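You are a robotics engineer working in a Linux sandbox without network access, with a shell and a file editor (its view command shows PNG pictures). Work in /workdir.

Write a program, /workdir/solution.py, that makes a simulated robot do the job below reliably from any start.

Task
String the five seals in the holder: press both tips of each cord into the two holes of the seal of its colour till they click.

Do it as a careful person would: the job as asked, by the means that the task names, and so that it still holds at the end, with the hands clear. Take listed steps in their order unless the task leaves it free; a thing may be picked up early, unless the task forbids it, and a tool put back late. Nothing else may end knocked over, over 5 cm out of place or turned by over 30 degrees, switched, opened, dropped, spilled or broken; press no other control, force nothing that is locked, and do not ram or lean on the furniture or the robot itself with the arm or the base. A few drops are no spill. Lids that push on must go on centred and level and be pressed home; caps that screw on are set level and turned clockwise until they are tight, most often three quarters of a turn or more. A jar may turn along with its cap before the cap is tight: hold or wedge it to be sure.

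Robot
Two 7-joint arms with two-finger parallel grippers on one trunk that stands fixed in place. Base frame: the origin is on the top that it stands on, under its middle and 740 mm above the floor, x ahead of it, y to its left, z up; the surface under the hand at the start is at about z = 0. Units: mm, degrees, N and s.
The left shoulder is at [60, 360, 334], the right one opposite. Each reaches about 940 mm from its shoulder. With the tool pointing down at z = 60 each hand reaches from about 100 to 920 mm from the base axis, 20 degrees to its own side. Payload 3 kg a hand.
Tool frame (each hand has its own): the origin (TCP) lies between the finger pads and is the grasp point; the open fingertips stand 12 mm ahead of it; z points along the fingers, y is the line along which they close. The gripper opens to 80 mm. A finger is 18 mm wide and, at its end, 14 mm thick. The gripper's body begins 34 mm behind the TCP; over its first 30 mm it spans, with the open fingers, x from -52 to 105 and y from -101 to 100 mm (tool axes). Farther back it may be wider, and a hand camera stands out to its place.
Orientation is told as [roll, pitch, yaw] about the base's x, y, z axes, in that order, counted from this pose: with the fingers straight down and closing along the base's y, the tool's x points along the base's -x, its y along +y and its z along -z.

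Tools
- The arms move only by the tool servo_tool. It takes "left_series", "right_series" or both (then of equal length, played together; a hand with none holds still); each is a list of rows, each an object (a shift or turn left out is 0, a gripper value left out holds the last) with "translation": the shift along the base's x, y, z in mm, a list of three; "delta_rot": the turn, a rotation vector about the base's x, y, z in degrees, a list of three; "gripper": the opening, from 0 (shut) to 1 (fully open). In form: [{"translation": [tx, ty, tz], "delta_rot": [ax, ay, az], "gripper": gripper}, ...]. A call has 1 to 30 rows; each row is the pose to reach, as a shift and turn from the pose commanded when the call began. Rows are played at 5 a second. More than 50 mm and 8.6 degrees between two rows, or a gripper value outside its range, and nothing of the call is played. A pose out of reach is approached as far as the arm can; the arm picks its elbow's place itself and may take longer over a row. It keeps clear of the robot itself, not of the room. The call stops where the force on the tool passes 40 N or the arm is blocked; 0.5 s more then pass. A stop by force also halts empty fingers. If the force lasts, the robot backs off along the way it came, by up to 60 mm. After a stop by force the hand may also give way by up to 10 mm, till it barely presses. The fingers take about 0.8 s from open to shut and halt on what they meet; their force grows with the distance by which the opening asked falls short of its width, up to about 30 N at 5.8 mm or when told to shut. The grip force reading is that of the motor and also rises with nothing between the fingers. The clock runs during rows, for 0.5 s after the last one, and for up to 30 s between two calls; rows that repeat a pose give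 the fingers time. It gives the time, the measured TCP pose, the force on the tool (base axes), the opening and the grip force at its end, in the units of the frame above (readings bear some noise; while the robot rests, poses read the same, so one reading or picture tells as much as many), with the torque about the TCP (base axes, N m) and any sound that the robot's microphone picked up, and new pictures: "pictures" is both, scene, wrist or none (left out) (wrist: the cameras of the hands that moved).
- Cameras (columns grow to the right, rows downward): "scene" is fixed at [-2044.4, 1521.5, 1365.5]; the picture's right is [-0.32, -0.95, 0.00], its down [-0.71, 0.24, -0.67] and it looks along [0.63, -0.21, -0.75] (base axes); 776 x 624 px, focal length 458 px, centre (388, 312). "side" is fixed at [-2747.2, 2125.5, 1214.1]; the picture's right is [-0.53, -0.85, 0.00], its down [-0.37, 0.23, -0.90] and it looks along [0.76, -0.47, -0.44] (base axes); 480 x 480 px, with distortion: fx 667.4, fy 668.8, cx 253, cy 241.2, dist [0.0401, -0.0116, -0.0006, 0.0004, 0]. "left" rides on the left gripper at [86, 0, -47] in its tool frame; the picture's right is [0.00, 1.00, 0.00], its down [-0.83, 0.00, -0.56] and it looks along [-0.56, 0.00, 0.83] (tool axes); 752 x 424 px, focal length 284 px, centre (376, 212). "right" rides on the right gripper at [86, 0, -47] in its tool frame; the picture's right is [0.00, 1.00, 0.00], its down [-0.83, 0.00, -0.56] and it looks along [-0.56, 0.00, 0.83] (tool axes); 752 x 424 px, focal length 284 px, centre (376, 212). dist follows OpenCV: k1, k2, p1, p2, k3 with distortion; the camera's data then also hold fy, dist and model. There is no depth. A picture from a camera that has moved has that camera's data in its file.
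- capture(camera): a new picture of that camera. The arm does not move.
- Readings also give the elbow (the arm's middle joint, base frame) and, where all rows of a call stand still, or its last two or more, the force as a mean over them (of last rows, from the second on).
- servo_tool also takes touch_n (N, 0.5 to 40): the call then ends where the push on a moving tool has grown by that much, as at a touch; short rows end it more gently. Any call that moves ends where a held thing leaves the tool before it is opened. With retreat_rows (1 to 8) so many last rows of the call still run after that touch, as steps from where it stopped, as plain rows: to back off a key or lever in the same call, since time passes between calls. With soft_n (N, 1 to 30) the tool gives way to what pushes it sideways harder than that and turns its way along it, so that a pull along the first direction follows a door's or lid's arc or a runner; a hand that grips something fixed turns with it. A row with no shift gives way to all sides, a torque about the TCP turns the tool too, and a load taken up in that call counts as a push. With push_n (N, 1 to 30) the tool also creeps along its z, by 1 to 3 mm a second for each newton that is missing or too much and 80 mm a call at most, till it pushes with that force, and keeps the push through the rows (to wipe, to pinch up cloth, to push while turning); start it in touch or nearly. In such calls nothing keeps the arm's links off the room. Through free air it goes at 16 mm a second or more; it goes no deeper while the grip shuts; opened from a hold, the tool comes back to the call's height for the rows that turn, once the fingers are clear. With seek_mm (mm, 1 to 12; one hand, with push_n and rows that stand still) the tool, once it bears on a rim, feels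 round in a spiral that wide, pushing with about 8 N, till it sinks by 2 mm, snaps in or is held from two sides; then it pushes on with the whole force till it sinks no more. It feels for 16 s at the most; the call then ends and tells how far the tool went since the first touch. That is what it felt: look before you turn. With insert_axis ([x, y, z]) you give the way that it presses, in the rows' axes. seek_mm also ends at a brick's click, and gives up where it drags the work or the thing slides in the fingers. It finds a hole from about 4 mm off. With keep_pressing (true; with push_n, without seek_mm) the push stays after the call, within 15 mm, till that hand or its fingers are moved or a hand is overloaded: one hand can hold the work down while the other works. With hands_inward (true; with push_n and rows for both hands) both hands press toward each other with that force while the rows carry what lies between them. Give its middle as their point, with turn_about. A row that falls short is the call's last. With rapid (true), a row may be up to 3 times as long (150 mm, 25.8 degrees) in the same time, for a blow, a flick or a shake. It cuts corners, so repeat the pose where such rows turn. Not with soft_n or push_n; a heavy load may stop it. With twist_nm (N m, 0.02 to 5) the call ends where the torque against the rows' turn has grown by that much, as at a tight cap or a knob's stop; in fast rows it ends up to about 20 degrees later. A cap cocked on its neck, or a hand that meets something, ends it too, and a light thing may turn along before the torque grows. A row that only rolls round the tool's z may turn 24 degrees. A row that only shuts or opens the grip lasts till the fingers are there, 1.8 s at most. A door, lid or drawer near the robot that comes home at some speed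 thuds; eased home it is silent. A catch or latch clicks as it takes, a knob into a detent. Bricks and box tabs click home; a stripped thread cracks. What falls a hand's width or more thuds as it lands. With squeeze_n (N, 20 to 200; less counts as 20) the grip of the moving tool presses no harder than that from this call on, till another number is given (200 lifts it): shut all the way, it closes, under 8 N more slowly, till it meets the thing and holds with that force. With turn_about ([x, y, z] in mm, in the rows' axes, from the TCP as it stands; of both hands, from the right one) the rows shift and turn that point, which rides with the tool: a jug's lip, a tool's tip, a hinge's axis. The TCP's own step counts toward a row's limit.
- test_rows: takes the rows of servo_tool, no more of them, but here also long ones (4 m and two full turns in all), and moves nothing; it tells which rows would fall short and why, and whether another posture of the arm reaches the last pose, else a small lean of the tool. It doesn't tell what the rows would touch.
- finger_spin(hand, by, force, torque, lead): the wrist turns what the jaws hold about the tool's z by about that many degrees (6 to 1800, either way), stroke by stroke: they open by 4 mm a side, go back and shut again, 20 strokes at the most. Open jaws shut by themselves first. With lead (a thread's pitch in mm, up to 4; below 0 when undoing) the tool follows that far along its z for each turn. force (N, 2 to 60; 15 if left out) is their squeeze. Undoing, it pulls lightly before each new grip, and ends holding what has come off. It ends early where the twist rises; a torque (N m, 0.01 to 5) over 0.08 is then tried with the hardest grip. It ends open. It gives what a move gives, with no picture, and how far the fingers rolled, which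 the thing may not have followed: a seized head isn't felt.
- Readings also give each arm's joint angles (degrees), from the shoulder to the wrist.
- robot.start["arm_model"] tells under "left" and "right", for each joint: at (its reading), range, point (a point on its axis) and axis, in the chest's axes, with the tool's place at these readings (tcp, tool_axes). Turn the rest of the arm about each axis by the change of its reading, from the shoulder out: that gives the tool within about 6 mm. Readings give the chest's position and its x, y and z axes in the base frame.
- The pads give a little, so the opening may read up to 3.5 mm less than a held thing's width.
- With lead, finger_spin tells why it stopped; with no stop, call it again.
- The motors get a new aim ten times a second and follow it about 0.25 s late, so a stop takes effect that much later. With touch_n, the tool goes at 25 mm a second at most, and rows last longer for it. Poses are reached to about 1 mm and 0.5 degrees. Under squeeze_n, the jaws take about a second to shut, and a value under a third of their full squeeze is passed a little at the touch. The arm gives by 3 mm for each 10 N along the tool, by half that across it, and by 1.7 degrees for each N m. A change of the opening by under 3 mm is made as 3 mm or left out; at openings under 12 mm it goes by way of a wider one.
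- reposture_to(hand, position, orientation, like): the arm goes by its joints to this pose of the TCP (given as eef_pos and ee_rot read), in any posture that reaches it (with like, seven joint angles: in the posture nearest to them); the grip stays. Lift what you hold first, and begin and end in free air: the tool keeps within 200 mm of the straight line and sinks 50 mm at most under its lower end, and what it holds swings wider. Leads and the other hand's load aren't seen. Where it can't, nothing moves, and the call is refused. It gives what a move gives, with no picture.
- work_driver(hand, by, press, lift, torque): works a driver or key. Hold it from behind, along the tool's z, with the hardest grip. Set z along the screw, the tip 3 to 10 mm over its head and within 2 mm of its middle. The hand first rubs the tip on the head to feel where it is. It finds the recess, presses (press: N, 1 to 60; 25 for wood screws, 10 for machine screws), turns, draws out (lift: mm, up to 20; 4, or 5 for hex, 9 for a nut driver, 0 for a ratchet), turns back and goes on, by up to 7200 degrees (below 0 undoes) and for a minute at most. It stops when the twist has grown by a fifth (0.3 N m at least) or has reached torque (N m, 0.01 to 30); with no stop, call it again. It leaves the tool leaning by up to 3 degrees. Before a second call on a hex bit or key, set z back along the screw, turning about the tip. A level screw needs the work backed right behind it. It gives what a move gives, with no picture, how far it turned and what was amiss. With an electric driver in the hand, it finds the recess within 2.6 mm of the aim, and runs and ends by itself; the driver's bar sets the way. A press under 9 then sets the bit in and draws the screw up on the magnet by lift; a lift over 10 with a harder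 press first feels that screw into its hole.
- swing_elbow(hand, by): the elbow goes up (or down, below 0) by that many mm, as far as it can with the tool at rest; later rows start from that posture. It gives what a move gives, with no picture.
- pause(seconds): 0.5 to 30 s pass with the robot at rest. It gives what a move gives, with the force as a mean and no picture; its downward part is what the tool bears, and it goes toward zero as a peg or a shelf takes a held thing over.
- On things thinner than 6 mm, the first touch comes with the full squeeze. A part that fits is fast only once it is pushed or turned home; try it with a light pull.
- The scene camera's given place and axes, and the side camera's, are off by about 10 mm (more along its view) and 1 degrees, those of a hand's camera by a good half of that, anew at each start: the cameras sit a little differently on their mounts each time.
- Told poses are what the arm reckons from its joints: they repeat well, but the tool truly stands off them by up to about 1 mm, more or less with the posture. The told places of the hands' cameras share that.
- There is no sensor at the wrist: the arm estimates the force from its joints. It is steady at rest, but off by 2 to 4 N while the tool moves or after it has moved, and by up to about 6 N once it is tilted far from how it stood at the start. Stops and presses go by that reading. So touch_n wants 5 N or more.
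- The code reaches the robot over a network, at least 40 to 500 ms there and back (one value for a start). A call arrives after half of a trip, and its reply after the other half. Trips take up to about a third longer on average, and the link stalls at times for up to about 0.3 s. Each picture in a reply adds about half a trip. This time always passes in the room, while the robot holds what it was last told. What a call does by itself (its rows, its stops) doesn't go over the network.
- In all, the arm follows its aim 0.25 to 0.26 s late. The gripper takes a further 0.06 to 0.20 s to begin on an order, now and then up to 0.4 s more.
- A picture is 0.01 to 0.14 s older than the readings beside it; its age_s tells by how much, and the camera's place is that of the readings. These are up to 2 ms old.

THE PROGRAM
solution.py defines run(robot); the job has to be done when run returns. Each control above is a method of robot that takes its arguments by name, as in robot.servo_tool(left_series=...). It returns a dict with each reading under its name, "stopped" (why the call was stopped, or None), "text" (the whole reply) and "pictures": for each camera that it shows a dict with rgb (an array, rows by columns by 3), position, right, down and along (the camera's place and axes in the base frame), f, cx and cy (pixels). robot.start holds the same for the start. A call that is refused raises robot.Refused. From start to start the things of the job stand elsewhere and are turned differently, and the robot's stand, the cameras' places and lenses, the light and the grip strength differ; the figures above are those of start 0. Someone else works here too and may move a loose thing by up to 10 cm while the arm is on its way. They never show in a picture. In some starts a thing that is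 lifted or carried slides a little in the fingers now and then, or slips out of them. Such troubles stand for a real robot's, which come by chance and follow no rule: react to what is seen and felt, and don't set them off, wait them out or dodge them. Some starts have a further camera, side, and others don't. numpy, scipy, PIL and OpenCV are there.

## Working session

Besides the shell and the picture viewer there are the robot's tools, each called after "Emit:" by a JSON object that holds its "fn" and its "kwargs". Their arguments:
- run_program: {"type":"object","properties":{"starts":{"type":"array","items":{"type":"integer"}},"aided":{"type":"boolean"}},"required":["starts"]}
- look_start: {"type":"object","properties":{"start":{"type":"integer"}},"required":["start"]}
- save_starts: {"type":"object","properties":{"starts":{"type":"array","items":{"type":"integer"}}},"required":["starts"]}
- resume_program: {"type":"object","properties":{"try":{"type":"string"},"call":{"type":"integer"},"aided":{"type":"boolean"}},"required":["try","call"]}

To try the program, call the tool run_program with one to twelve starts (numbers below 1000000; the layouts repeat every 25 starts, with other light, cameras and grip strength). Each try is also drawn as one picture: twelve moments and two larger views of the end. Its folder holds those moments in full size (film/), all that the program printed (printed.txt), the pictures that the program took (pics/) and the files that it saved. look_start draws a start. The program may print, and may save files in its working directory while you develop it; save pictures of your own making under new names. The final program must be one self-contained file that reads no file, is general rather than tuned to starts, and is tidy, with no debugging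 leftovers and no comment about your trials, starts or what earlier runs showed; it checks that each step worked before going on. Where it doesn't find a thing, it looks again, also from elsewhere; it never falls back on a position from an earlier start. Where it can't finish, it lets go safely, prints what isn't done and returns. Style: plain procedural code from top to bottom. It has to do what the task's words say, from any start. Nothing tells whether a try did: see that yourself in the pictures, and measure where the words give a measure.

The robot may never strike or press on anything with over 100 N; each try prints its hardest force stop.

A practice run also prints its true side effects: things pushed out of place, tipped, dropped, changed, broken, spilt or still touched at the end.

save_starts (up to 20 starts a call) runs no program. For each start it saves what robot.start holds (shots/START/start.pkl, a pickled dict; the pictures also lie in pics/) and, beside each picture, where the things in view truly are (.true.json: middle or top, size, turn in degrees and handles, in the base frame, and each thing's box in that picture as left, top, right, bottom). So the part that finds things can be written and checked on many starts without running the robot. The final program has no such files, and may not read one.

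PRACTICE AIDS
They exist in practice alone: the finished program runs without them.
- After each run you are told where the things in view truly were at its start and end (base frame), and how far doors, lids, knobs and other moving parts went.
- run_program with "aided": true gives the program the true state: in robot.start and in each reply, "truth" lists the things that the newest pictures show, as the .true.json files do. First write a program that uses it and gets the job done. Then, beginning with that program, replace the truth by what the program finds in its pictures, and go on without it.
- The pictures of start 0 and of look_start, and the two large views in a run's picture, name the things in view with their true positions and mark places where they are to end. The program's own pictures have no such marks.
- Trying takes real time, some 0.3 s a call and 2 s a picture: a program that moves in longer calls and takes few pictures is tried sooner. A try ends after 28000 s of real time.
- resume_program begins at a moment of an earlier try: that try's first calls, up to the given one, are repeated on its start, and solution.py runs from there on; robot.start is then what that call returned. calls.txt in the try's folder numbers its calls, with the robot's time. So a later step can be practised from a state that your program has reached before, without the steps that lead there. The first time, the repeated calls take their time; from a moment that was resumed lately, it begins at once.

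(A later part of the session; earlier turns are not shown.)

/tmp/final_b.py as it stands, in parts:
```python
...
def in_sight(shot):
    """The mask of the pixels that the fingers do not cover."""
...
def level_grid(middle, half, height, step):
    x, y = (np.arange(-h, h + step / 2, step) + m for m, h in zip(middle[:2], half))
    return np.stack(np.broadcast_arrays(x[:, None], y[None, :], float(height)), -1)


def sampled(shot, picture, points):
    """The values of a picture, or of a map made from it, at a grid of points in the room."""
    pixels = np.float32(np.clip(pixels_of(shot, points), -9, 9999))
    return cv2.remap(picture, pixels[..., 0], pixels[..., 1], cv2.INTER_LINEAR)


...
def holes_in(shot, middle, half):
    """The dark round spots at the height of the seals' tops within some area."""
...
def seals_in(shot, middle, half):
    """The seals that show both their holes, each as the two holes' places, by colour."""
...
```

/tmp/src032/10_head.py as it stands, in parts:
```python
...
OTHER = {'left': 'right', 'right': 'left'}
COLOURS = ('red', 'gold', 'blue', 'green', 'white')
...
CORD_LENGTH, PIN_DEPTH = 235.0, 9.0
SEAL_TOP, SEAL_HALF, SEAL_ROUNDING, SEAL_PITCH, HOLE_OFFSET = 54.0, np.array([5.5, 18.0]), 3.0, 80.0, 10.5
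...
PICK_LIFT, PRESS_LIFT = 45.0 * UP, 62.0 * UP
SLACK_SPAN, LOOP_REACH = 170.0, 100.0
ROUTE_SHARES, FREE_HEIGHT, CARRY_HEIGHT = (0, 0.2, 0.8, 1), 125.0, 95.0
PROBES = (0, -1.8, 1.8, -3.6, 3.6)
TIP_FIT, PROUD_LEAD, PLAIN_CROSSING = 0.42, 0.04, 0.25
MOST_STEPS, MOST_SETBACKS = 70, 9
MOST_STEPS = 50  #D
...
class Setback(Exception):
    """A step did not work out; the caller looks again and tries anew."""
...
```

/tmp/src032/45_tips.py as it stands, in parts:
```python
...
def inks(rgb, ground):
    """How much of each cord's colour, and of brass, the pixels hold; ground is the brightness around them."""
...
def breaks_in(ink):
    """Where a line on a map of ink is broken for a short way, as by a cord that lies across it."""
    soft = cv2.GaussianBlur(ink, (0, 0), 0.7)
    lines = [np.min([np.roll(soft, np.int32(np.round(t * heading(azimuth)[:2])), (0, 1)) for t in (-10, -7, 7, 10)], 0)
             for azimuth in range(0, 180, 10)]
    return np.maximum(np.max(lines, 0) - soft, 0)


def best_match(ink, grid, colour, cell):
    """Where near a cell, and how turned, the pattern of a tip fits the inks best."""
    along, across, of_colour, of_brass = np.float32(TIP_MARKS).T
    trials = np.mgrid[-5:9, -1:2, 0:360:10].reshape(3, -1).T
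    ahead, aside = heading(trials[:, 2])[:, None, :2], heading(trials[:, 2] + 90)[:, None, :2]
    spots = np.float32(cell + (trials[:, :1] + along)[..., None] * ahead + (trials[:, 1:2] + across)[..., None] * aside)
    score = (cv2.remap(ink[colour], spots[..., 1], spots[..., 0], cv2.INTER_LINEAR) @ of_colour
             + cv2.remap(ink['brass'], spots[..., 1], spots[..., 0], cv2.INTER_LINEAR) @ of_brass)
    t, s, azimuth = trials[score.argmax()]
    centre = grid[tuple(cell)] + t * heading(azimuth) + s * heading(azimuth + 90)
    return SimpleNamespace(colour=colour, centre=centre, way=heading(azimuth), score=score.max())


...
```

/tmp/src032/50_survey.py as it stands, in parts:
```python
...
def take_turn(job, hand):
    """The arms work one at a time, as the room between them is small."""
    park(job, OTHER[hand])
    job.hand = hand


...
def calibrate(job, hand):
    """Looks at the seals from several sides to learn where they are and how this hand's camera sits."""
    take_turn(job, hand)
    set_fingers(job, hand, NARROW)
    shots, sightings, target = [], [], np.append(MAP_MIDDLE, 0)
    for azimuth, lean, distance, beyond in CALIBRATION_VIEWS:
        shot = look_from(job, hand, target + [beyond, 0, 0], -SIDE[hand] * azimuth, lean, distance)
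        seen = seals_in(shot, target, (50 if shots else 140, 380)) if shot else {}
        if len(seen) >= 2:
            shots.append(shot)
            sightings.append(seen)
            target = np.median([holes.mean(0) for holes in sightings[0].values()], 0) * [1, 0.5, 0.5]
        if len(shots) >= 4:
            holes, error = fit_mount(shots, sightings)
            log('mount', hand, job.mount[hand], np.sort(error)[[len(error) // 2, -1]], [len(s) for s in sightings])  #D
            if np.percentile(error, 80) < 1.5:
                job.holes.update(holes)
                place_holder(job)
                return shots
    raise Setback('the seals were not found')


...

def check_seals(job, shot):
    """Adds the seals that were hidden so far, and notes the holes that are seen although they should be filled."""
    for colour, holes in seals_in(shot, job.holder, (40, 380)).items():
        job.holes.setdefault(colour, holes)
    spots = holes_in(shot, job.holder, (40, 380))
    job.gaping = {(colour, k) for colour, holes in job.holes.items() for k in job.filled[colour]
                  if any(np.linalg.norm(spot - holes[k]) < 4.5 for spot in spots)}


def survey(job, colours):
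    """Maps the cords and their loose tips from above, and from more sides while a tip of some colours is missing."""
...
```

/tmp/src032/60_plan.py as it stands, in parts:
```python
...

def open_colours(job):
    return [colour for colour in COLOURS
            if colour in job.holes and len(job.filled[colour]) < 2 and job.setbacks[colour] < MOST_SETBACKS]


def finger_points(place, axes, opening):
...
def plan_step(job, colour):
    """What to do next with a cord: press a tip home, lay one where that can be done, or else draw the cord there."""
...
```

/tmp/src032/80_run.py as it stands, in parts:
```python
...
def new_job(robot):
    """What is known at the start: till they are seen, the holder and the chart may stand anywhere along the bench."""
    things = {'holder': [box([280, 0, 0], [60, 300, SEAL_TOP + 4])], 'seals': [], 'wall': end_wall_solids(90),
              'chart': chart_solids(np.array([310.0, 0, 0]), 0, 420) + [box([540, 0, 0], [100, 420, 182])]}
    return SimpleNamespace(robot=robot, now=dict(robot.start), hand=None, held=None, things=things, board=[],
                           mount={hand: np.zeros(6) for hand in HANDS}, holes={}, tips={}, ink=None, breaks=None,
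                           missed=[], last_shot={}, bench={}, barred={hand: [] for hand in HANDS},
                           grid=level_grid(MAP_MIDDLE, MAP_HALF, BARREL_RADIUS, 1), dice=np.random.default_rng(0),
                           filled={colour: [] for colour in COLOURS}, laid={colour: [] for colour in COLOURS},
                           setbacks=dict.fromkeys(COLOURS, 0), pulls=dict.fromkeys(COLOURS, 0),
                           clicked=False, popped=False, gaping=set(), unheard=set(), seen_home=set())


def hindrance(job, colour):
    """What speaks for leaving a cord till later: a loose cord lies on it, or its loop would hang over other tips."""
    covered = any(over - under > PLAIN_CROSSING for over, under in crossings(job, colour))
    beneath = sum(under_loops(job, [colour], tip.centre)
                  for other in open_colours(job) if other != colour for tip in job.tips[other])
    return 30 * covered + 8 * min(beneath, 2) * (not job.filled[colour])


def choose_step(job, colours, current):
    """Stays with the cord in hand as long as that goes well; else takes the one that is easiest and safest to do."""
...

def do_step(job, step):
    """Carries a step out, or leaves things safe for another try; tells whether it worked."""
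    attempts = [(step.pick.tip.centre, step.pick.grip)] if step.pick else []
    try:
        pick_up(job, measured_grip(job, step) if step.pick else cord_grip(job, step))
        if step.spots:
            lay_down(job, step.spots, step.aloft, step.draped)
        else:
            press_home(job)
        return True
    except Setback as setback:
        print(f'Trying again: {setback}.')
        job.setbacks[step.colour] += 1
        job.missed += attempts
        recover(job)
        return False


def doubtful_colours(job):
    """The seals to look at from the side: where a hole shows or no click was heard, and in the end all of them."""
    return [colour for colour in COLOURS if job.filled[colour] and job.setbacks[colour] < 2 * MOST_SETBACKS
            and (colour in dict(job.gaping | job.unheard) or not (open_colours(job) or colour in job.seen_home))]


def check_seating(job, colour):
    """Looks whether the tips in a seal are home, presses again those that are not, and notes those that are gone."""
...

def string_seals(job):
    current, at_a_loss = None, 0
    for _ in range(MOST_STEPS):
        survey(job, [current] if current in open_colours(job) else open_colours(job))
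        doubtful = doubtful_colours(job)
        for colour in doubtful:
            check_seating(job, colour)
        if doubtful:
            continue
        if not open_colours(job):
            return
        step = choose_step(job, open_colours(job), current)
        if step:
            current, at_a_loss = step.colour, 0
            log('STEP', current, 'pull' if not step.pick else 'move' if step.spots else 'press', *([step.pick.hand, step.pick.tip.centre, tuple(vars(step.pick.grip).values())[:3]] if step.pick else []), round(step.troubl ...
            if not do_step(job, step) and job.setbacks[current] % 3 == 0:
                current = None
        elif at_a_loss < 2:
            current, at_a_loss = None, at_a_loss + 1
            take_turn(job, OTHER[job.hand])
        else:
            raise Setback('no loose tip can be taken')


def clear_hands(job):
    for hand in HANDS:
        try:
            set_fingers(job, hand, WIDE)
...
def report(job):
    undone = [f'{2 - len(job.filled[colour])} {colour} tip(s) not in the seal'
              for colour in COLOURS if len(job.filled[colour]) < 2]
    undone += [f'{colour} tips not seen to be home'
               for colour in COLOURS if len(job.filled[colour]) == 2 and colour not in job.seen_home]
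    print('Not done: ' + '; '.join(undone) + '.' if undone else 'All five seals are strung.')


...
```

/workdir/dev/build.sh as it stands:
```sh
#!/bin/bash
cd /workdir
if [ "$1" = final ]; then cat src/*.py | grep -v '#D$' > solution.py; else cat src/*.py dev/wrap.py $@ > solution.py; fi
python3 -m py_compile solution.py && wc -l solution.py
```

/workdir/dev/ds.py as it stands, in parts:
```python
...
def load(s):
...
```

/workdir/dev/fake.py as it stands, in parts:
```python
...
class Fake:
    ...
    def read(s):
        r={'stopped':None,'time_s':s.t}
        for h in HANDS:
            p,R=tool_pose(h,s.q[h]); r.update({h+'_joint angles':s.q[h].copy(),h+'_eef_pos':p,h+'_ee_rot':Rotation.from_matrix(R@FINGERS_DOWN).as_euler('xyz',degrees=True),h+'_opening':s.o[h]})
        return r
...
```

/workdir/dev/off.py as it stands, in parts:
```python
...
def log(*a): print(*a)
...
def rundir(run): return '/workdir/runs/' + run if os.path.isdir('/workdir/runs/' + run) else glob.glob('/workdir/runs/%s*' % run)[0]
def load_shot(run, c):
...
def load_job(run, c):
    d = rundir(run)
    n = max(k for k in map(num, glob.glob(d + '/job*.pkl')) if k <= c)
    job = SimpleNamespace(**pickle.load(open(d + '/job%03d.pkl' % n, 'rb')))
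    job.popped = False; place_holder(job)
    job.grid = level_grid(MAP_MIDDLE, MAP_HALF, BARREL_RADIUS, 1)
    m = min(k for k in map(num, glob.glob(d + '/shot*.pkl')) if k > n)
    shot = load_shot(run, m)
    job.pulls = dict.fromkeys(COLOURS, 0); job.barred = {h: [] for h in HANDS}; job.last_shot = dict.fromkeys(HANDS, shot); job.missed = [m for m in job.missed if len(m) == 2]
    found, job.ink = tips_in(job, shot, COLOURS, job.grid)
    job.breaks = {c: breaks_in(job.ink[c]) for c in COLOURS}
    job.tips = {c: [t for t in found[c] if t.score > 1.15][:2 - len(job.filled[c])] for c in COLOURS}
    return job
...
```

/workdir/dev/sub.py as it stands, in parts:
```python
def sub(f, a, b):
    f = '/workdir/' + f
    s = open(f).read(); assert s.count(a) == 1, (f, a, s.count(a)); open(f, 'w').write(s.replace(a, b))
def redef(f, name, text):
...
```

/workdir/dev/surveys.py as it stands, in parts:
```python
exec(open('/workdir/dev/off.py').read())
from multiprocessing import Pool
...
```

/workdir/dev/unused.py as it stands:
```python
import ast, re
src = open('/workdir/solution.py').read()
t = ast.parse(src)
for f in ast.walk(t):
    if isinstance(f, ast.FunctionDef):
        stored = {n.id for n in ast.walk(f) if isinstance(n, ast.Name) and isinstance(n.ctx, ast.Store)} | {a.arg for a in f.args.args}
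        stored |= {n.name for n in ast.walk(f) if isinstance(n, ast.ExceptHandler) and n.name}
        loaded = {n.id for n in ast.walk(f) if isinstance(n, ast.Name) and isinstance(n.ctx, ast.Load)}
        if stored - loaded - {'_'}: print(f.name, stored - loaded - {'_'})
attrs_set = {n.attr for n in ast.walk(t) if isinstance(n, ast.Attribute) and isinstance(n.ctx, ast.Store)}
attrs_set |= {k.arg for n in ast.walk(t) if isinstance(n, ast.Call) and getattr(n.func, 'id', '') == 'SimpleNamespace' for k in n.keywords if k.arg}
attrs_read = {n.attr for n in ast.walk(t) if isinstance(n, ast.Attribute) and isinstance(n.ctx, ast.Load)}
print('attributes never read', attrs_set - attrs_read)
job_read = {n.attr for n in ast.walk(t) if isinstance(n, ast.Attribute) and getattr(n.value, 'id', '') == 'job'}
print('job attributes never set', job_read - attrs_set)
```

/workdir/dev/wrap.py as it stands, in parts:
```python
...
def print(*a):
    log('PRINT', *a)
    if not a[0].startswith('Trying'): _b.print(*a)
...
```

View /tmp/v.png

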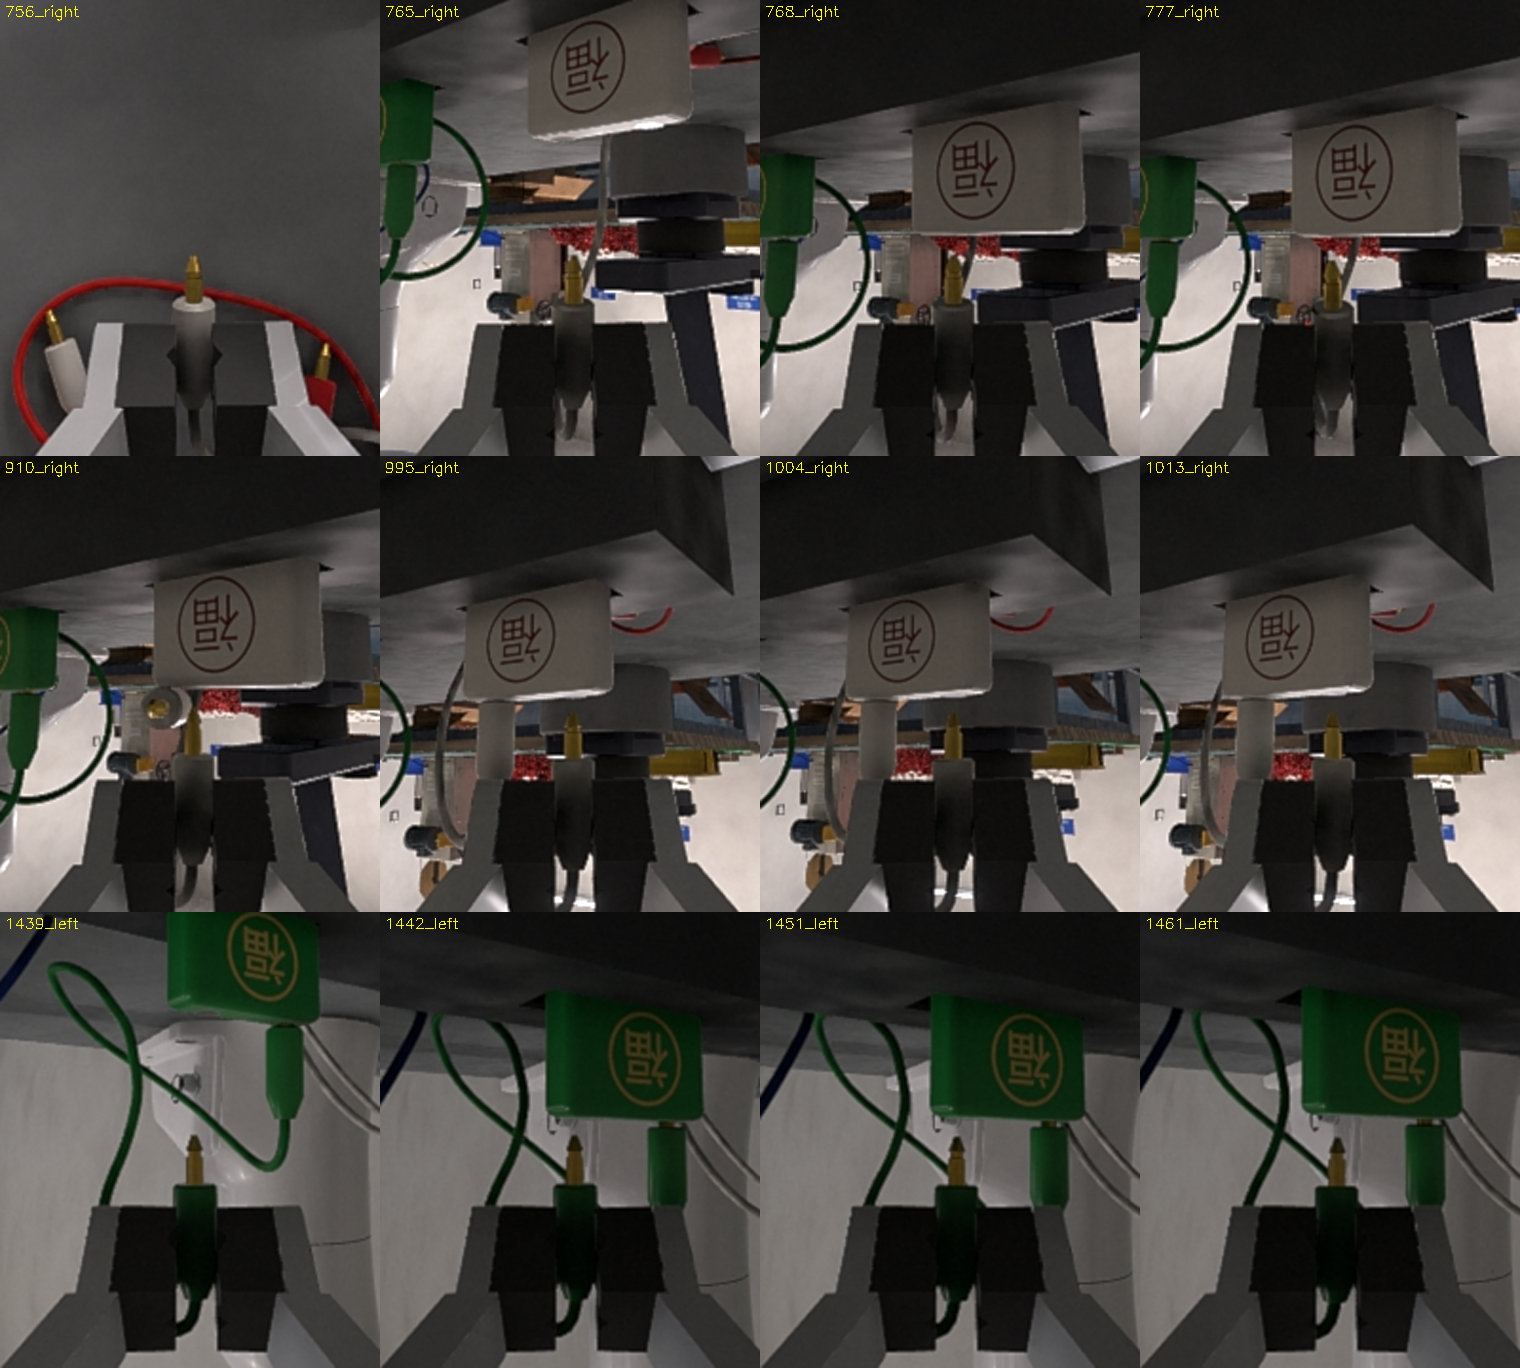

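```bash
cd /workdir && cat > /tmp/i.py <<'E'
exec(open('/workdir/dev/off.py').read())
rows = pickle.load(open('/tmp/rows.pkl', 'rb'))
from itertools import groupby
ev = []
for run, R in groupby(rows, key=lambda r: r['run']):
    R = list(R); mover = {}; done = set()
    for c, G in groupby(R, key=lambda r: r['c']):
        G = list(G); col = G[0]['col']; mover[col] = None
        for r in G:
            if r['fo'] == 0 and r['moved'] > 80:
                old = mover.get(r['o'])
                mover[r['o']] = (col, (old[1] if old and old[0] == col else '') + r['kind'][0] + 'A' * r['aloft'] + ' ')
            m = mover.get(r['o'])
            if r['kind'] == 'press' and r['fc'] == 0 and r['fo'] == 0 and r['t1'] > 3 and m and m[0] == col:
                later = [int(x['moved']) for x in R if x['c'] > c and x['col'] == col and x['o'] == r['o']]
                ev.append((r, m[1], later))
ims = []
for r, how, later in ev:
    print(r['run'], r['c1'], r['col'], r['o'], how, later)
    job = pickle.load(open(sorted(glob.glob(rundir(r['run']) + '/job*.pkl'), key=num)[-1], 'rb'))
    y = job['holes'][r['col']].mean(0)[1]
    s = load_shot(r['run'], r['c1'])
    im = np.ascontiguousarray(np.uint8(np.clip(sampled(s, s.rgb, level_grid(np.array([165., y * .7]), (125, 130), 4, 1)) * 90, 0, 255))[..., ::-1])
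    cv2.putText(im, '%s %d %s/%s %s' % (r['run'][-3:], r['c1'], r['col'], r['o'], how), (3, 12), 0, .42, (0, 255, 255)); im[-1] = 0; im[:, -1] = 0
    ims.append(im)
pickle.dump([(r['run'], r['c1'], r['col'], r['o']) for r, _, _ in ev], open('/tmp/hooked.pkl', 'wb'))
while len(ims) % 6: ims.append(0 * ims[0])
cv2.imwrite('/tmp/v.png', np.vstack([np.hstack(ims[i:i + 6]) for i in range(0, len(ims), 6)]))
E
python3 /tmp/i.py
```

```text
026_start174 183 green white mA m p  [11]
026_start183 593 gold white m p  [0]
026_start198 344 blue red p  [47, 369]
026_start198 571 green gold mA  [0]
027_start232 770 red gold mA  [0]
027_start238 298 white blue m  [0]
027_start243 169 white red m p  [122]
027_start246 231 white gold mA  [0]
027_start247 203 white blue m  [0]
027_start247 743 gold green m m p  [0, 0, 0, 0, 0, 0, 0]
027_start248 624 green red p  [0, 0, 0]
027_start248 887 gold red p  [0]
028_start506 230 white blue p  [0]
028_start523 644 green gold mA  [16, 0]
029_start512 201 white green mA  [0]
029_start519 826 blue green m  [0]
029_start548 272 white blue m m p  [0, 377]
031_start709 801 gold red mA  [0]
```

View /tmp/v.png

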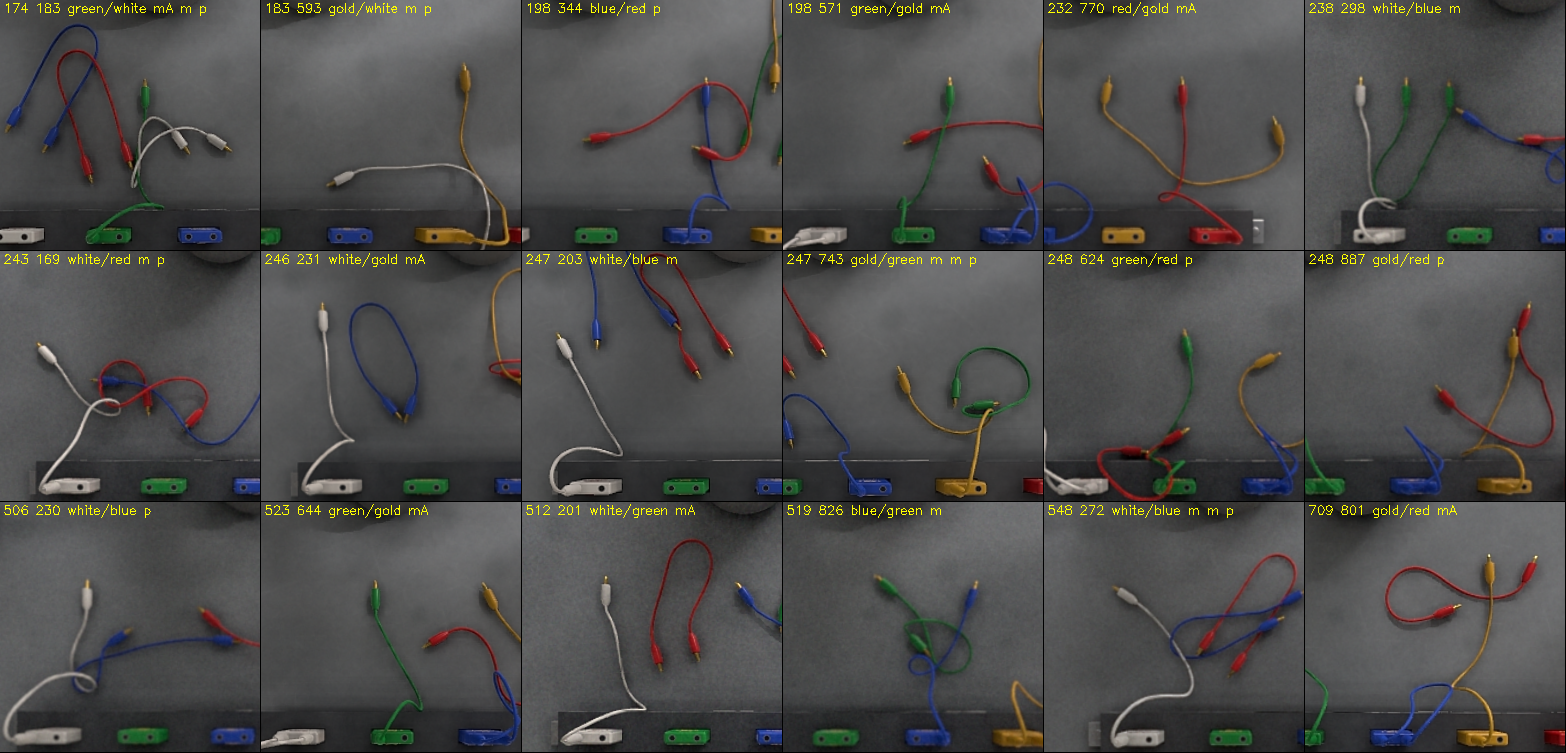

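```bash
cd /workdir && python3 - <<'E'
exec(open('dev/sub.py').read())
print(open('dev/sub.py').read())
E
grep -n "CORD_LENGTH" src/*.py; grep -n "job.ink" src/*.py | cut -c1-140
```

```text
def sub(f, a, b):
    f = '/workdir/' + f
    s = open(f).read(); assert s.count(a) == 1, (f, a, s.count(a)); open(f, 'w').write(s.replace(a, b))
def redef(f, name, text):
    import re
    f = '/workdir/' + f
    s = open(f).read()
    m = re.search(r'^def %s\(.*?(?=^\n\n|\Z)' % name, s, re.S | re.M)
    assert m, name
    end = m.end() + (2 if not text else 0)
    open(f, 'w').write(s[:m.start()] + text.lstrip('\n') + s[end:])

src/10_head.py:47:CORD_LENGTH, PIN_DEPTH = 235.0, 9.0
src/60_plan.py:265:            aloft = bool(whole or draped) * (CORD_LENGTH + (120 if draped or tangled else 35))
src/50_survey.py:127:        if number == 0 or job.ink is None:
src/50_survey.py:128:            job.ink, job.breaks = ink, {colour: breaks_in(ink[colour]) for colour in COLOURS}
src/50_survey.py:181:    densest = cv2.GaussianBlur(job.ink[colour], (0, 0), 20).argmax()
src/60_plan.py:22:    return sum(weight * cv2.remap(job.ink[colour], cells[..., 1], cells[..., 0], cv2.INTER_LINEAR).sum()
src/60_plan.py:231:    return [((job.ink[other] * job.breaks[colour]).sum(), (job.ink[colour] * job.breaks[other]).sum())
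```

```bash
cd /workdir && python3 - <<'E'
exec(open('dev/sub.py').read())
sub('src/10_head.py', "SLACK_SPAN, LOOP_REACH = 170.0, 100.0\n", "SLACK_SPAN, LOOP_REACH = 170.0, 100.0\nOFF_BENCH, OFF_TANGLE = CORD_LENGTH + 35, CORD_LENGTH + 120\n")
sub('src/60_plan.py', "(CORD_LENGTH + (120 if draped or tangled else 35))", "(OFF_TANGLE if draped or tangled else OFF_BENCH)")
sub('src/50_survey.py', "                job.holes.update(holes)\n",
    "                job.holes.update({colour: (job.holes.get(colour, pair) + pair) / 2 for colour, pair in holes.items()})\n")
sub('src/50_survey.py', '''    """Looks at the seals from several sides to learn where they are and how this hand's camera sits."""''',
    '''    """Looks at the seals from several sides to learn how this hand's camera sits; both hands tell where they are."""''')
redef('src/50_survey.py', 'check_seals', '''
def is_lost(job, shot, colour):
    """Whether the place of a seal's top is in sight and shows nothing of its colour."""
    top = level_grid(job.holes[colour].mean(0), SEAL_HALF - SEAL_ROUNDING, SEAL_TOP, 1)
    bare = inks(sampled(shot, shot.rgb, top), 0.65)[colour] < 0.2
    return (bare * sampled(shot, in_sight(shot), top)).mean() > 0.85


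def check_seals(job, shot):
    """Adds the seals that were hidden so far; notes those that are gone, and holes that show but should be filled."""
    for colour, holes in seals_in(shot, job.holder, (40, 380)).items():
        job.holes.setdefault(colour, holes)
    job.lost = {colour for colour in job.holes if is_lost(job, shot, colour)}
    spots = holes_in(shot, job.holder, (40, 380))
    job.gaping = {(colour, k) for colour, holes in job.holes.items() for k in job.filled[colour]
                  if any(np.linalg.norm(spot - holes[k]) < 4.5 for spot in spots)}


def keep_map(job, ink):
    """Keeps a new map of the cords, and notes those that lie otherwise than on the last one."""
    job.stirred |= {colour for colour in COLOURS if job.ink and has_moved(job.ink[colour], ink[colour])}
    job.ink, job.breaks = ink, {colour: breaks_in(ink[colour]) for colour in COLOURS}
''')
sub('src/50_survey.py', "            job.ink, job.breaks = ink, {colour: breaks_in(ink[colour]) for colour in COLOURS}\n", "            keep_map(job, ink)\n")
sub('src/45_tips.py', "def best_match(", '''def has_moved(before, after):
    """Whether, on each of two maps of ink, a good stretch of cord lies far from any on the other."""
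    return all(((one > 0.4) & (cv2.dilate(other, np.ones((25, 25))) < 0.25)).sum() > 80
               for one, other in ((before, after), (after, before)))


def best_match(''')
redef('src/60_plan.py', 'open_colours', '''
def open_colours(job):
    return [colour for colour in COLOURS if colour in job.holes and colour not in job.lost
            and len(job.filled[colour]) < 2 and job.setbacks[colour] < MOST_SETBACKS]
''')
sub('src/80_run.py', "clicked=False, popped=False, gaping=set(), unheard=set(), seen_home=set())",
    "clicked=False, popped=False, stirred=set(), lost=set(), gaping=set(), unheard=set(),\n                           seen_home=set())")
sub('src/80_run.py', "def do_step(", '''def freeing_step(job, colour):
    """A step that lifts away a loose cord which a half-strung one has dragged along, if that is easy, or None.

    Else the second tip would close the loop round that cord, which could then draw the seal out of the holder."""
    hooked = [other for other in open_colours(job) if other in job.stirred and not job.filled[other]]
    for other in hooked if len(job.filled[colour]) == 1 else []:
        step = plan_step(job, other)
        log('HOOKED', colour, other, step and (bool(step.spots), step.trouble))  #D
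        if step and step.spots and step.trouble < 15:
            step.aloft = OFF_TANGLE
            return step
    return None


def do_step(''')
sub('src/80_run.py', '''if step.pick else []
    try:
''', '''if step.pick else []
    job.stirred = set()
    log('STEP', step.colour, 'pull' if not step.pick else 'move' if step.spots else 'press', *([step.pick.hand, step.pick.tip.centre, tuple(vars(step.pick.grip).values())[:3]] if step.pick else []), round(step.trouble, 1))  #D
    try:
''')
sub('src/80_run.py', '''    return [colour for colour in COLOURS if job.filled[colour] and job.setbacks[colour] < 2 * MOST_SETBACKS
''', '''    return [colour for colour in COLOURS
            if job.filled[colour] and colour not in job.lost and job.setbacks[colour] < 2 * MOST_SETBACKS
''')
redef('src/80_run.py', 'string_seals', '''
def string_seals(job):
    current, step, at_a_loss = None, None, 0
    for _ in range(MOST_STEPS):
        survey(job, [current] if current in open_colours(job) else open_colours(job))
        doubtful = doubtful_colours(job)
        for colour in doubtful:
            check_seating(job, colour)
        if doubtful:
            continue
        if not open_colours(job):
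            return
        step = step and freeing_step(job, step.colour)
        if step:
            do_step(job, step)
            continue
        step = choose_step(job, open_colours(job), current)
        if step:
            current, at_a_loss = step.colour, 0
            if not do_step(job, step) and job.setbacks[current] % 3 == 0:
                current = None
        elif at_a_loss < 2:
            current, at_a_loss = None, at_a_loss + 1
            take_turn(job, OTHER[job.hand])
        else:
            raise Setback('no loose tip can be taken')
''')
sub('src/80_run.py', '''    print('Not done: \'''', '''    undone += [f'the {colour} seal is out of the holder' for colour in COLOURS if colour in job.lost]
    print('Not done: \'''')
sub('dev/off.py', "    job.popped = False;", "    job.popped = False; job.lost = set(); job.stirred = set();")
E
cat > /tmp/j.py <<'E'
exec(open('/workdir/dev/off.py').read())
for run, c, col, o in pickle.load(open('/tmp/hooked.pkl', 'rb')):
    if (run[-3:], c) not in [('174',183),('183',593),('198',344),('243',169),('247',743),('248',624),('248',887),('506',230),('548',272)]: continue
    job = load_job(run, c); job.stirred = {o}
    s = freeing_step(job, col)
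    print(run, c, s and (s.pick.hand, s.pick.tip.centre, vars(s.pick.grip), s.aloft), 'hindrance', hindrance(job, col))
for run, c in [('028_start547', 1112), ('028_start547', 1251), ('026_start188', 971), ('032_start800', 900)]:
    job = load_job(run, c); print(run, c, [k for k in job.holes if is_lost(job, job.last_shot['left'], k)])
E
python3 /tmp/j.py; sed -i "s/'NOWAY\\b/&/" dev/sum.py; cat dev/sum.py
```

```text
HOOKED green white (True, 3.5753943585653993)
026_start174 183 ('right', array([183.3,  54.7,   4. ]), {'lean': -15, 'flip': 180, 'skew': 0, 'at': -2.0, 'opening': 15.0, 'bare': False}, 355.0) hindrance 0
HOOKED gold white (True, 6.255191208349828)
026_start183 593 ('right', array([219.5,  25.7,   4. ]), {'lean': 40, 'flip': 0, 'skew': 25, 'at': -2.0, 'opening': 20.0, 'bare': False}, 355.0) hindrance 0
HOOKED blue red (True, 4.575864747674956)
026_start198 344 ('right', array([177.3,   0. ,   4. ]), {'lean': -15, 'flip': 180, 'skew': 25, 'at': -2.0, 'opening': 20.0, 'bare': False}, 355.0) hindrance 0
HOOKED white red (True, 8.298461374260015)
027_start243 169 ('right', array([190.7, -73.6,   4. ]), {'lean': 20, 'flip': 180, 'skew': 0, 'at': -2.0, 'opening': 15.0, 'bare': False}, 355.0) hindrance 0
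HOOKED gold green (True, 1.8799803921115226)
027_start247 743 ('right', array([180., 119.,   4.]), {'lean': 0, 'flip': 180, 'skew': 0, 'at': -2.0, 'opening': 15.0, 'bare': False}, 355.0) hindrance 0
HOOKED green red (True, 16)
027_start248 624 None hindrance 30
HOOKED gold red (False, 0)
027_start248 887 None hindrance 30
HOOKED white blue (True, 3.3734382353804184)
028_start506 230 ('left', array([ 174.1, -135.7,    4. ]), {'lean': 0, 'flip': 180, 'skew': 0, 'at': -2.0, 'opening': 15.0, 'bare': False}, 355.0) hindrance 0
HOOKED white blue (True, 5.523456371289401)
029_start548 272 ('right', array([133.9,  67. ,   4. ]), {'lean': 40, 'flip': 0, 'skew': 25, 'at': -2.0, 'opening': 20.0, 'bare': False}, 355.0) hindrance 0
028_start547 1112 []
028_start547 1251 ['white']
026_start188 971 ['white']
032_start800 900 []
import sys, glob, re
for f in sorted(glob.glob('/workdir/runs/%s*/log.txt' % sys.argv[1])):
    L = open(f).read().split('\n'); out = []
    for l in L:
        m = re.match(r' *\d+ c(\d+) (.*)', l)
        if not m: continue
        c, t = m.groups()
        if t.startswith('PRINT Trying'): out.append(c + ':' + t[20:].replace('the ', '')[:26])
        elif t.startswith('STOPPED'): out.append(c + ':STOP ' + t[8:11] + ' ' + ' '.join(re.findall(r'\d+ N', t)[:1] or [t[20:70]]))
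        elif re.match(r'NOWAY|SHORT|HEARD (pop|thud)|back |view failed|other views', t): out.append(c + ':' + t[:11])
        elif re.match(r'STEP \w+ pull', t): out.append(c + ':pull')
        elif t.startswith('PRINT') and 'All five' not in t: out.append(c + ':' + t[6:80])
    print(f.split('/')[-2][4:], 'steps', sum('STEP' in l for l in L), 'neck', sum('tailed' in l for l in L), '|', '; '.join(out))
```

```bash
cd /workdir && sed -i "s/NOWAY|SHORT/HOOKED|NOWAY|SHORT/" dev/sum.py && dev/build.sh final && python3 dev/unused.py; awk 'length>120' solution.py; dev/build.sh; cp -r src /tmp/src034
```

```text
1998 solution.py
attributes never read set()
job attributes never set set()
2095 solution.py
```

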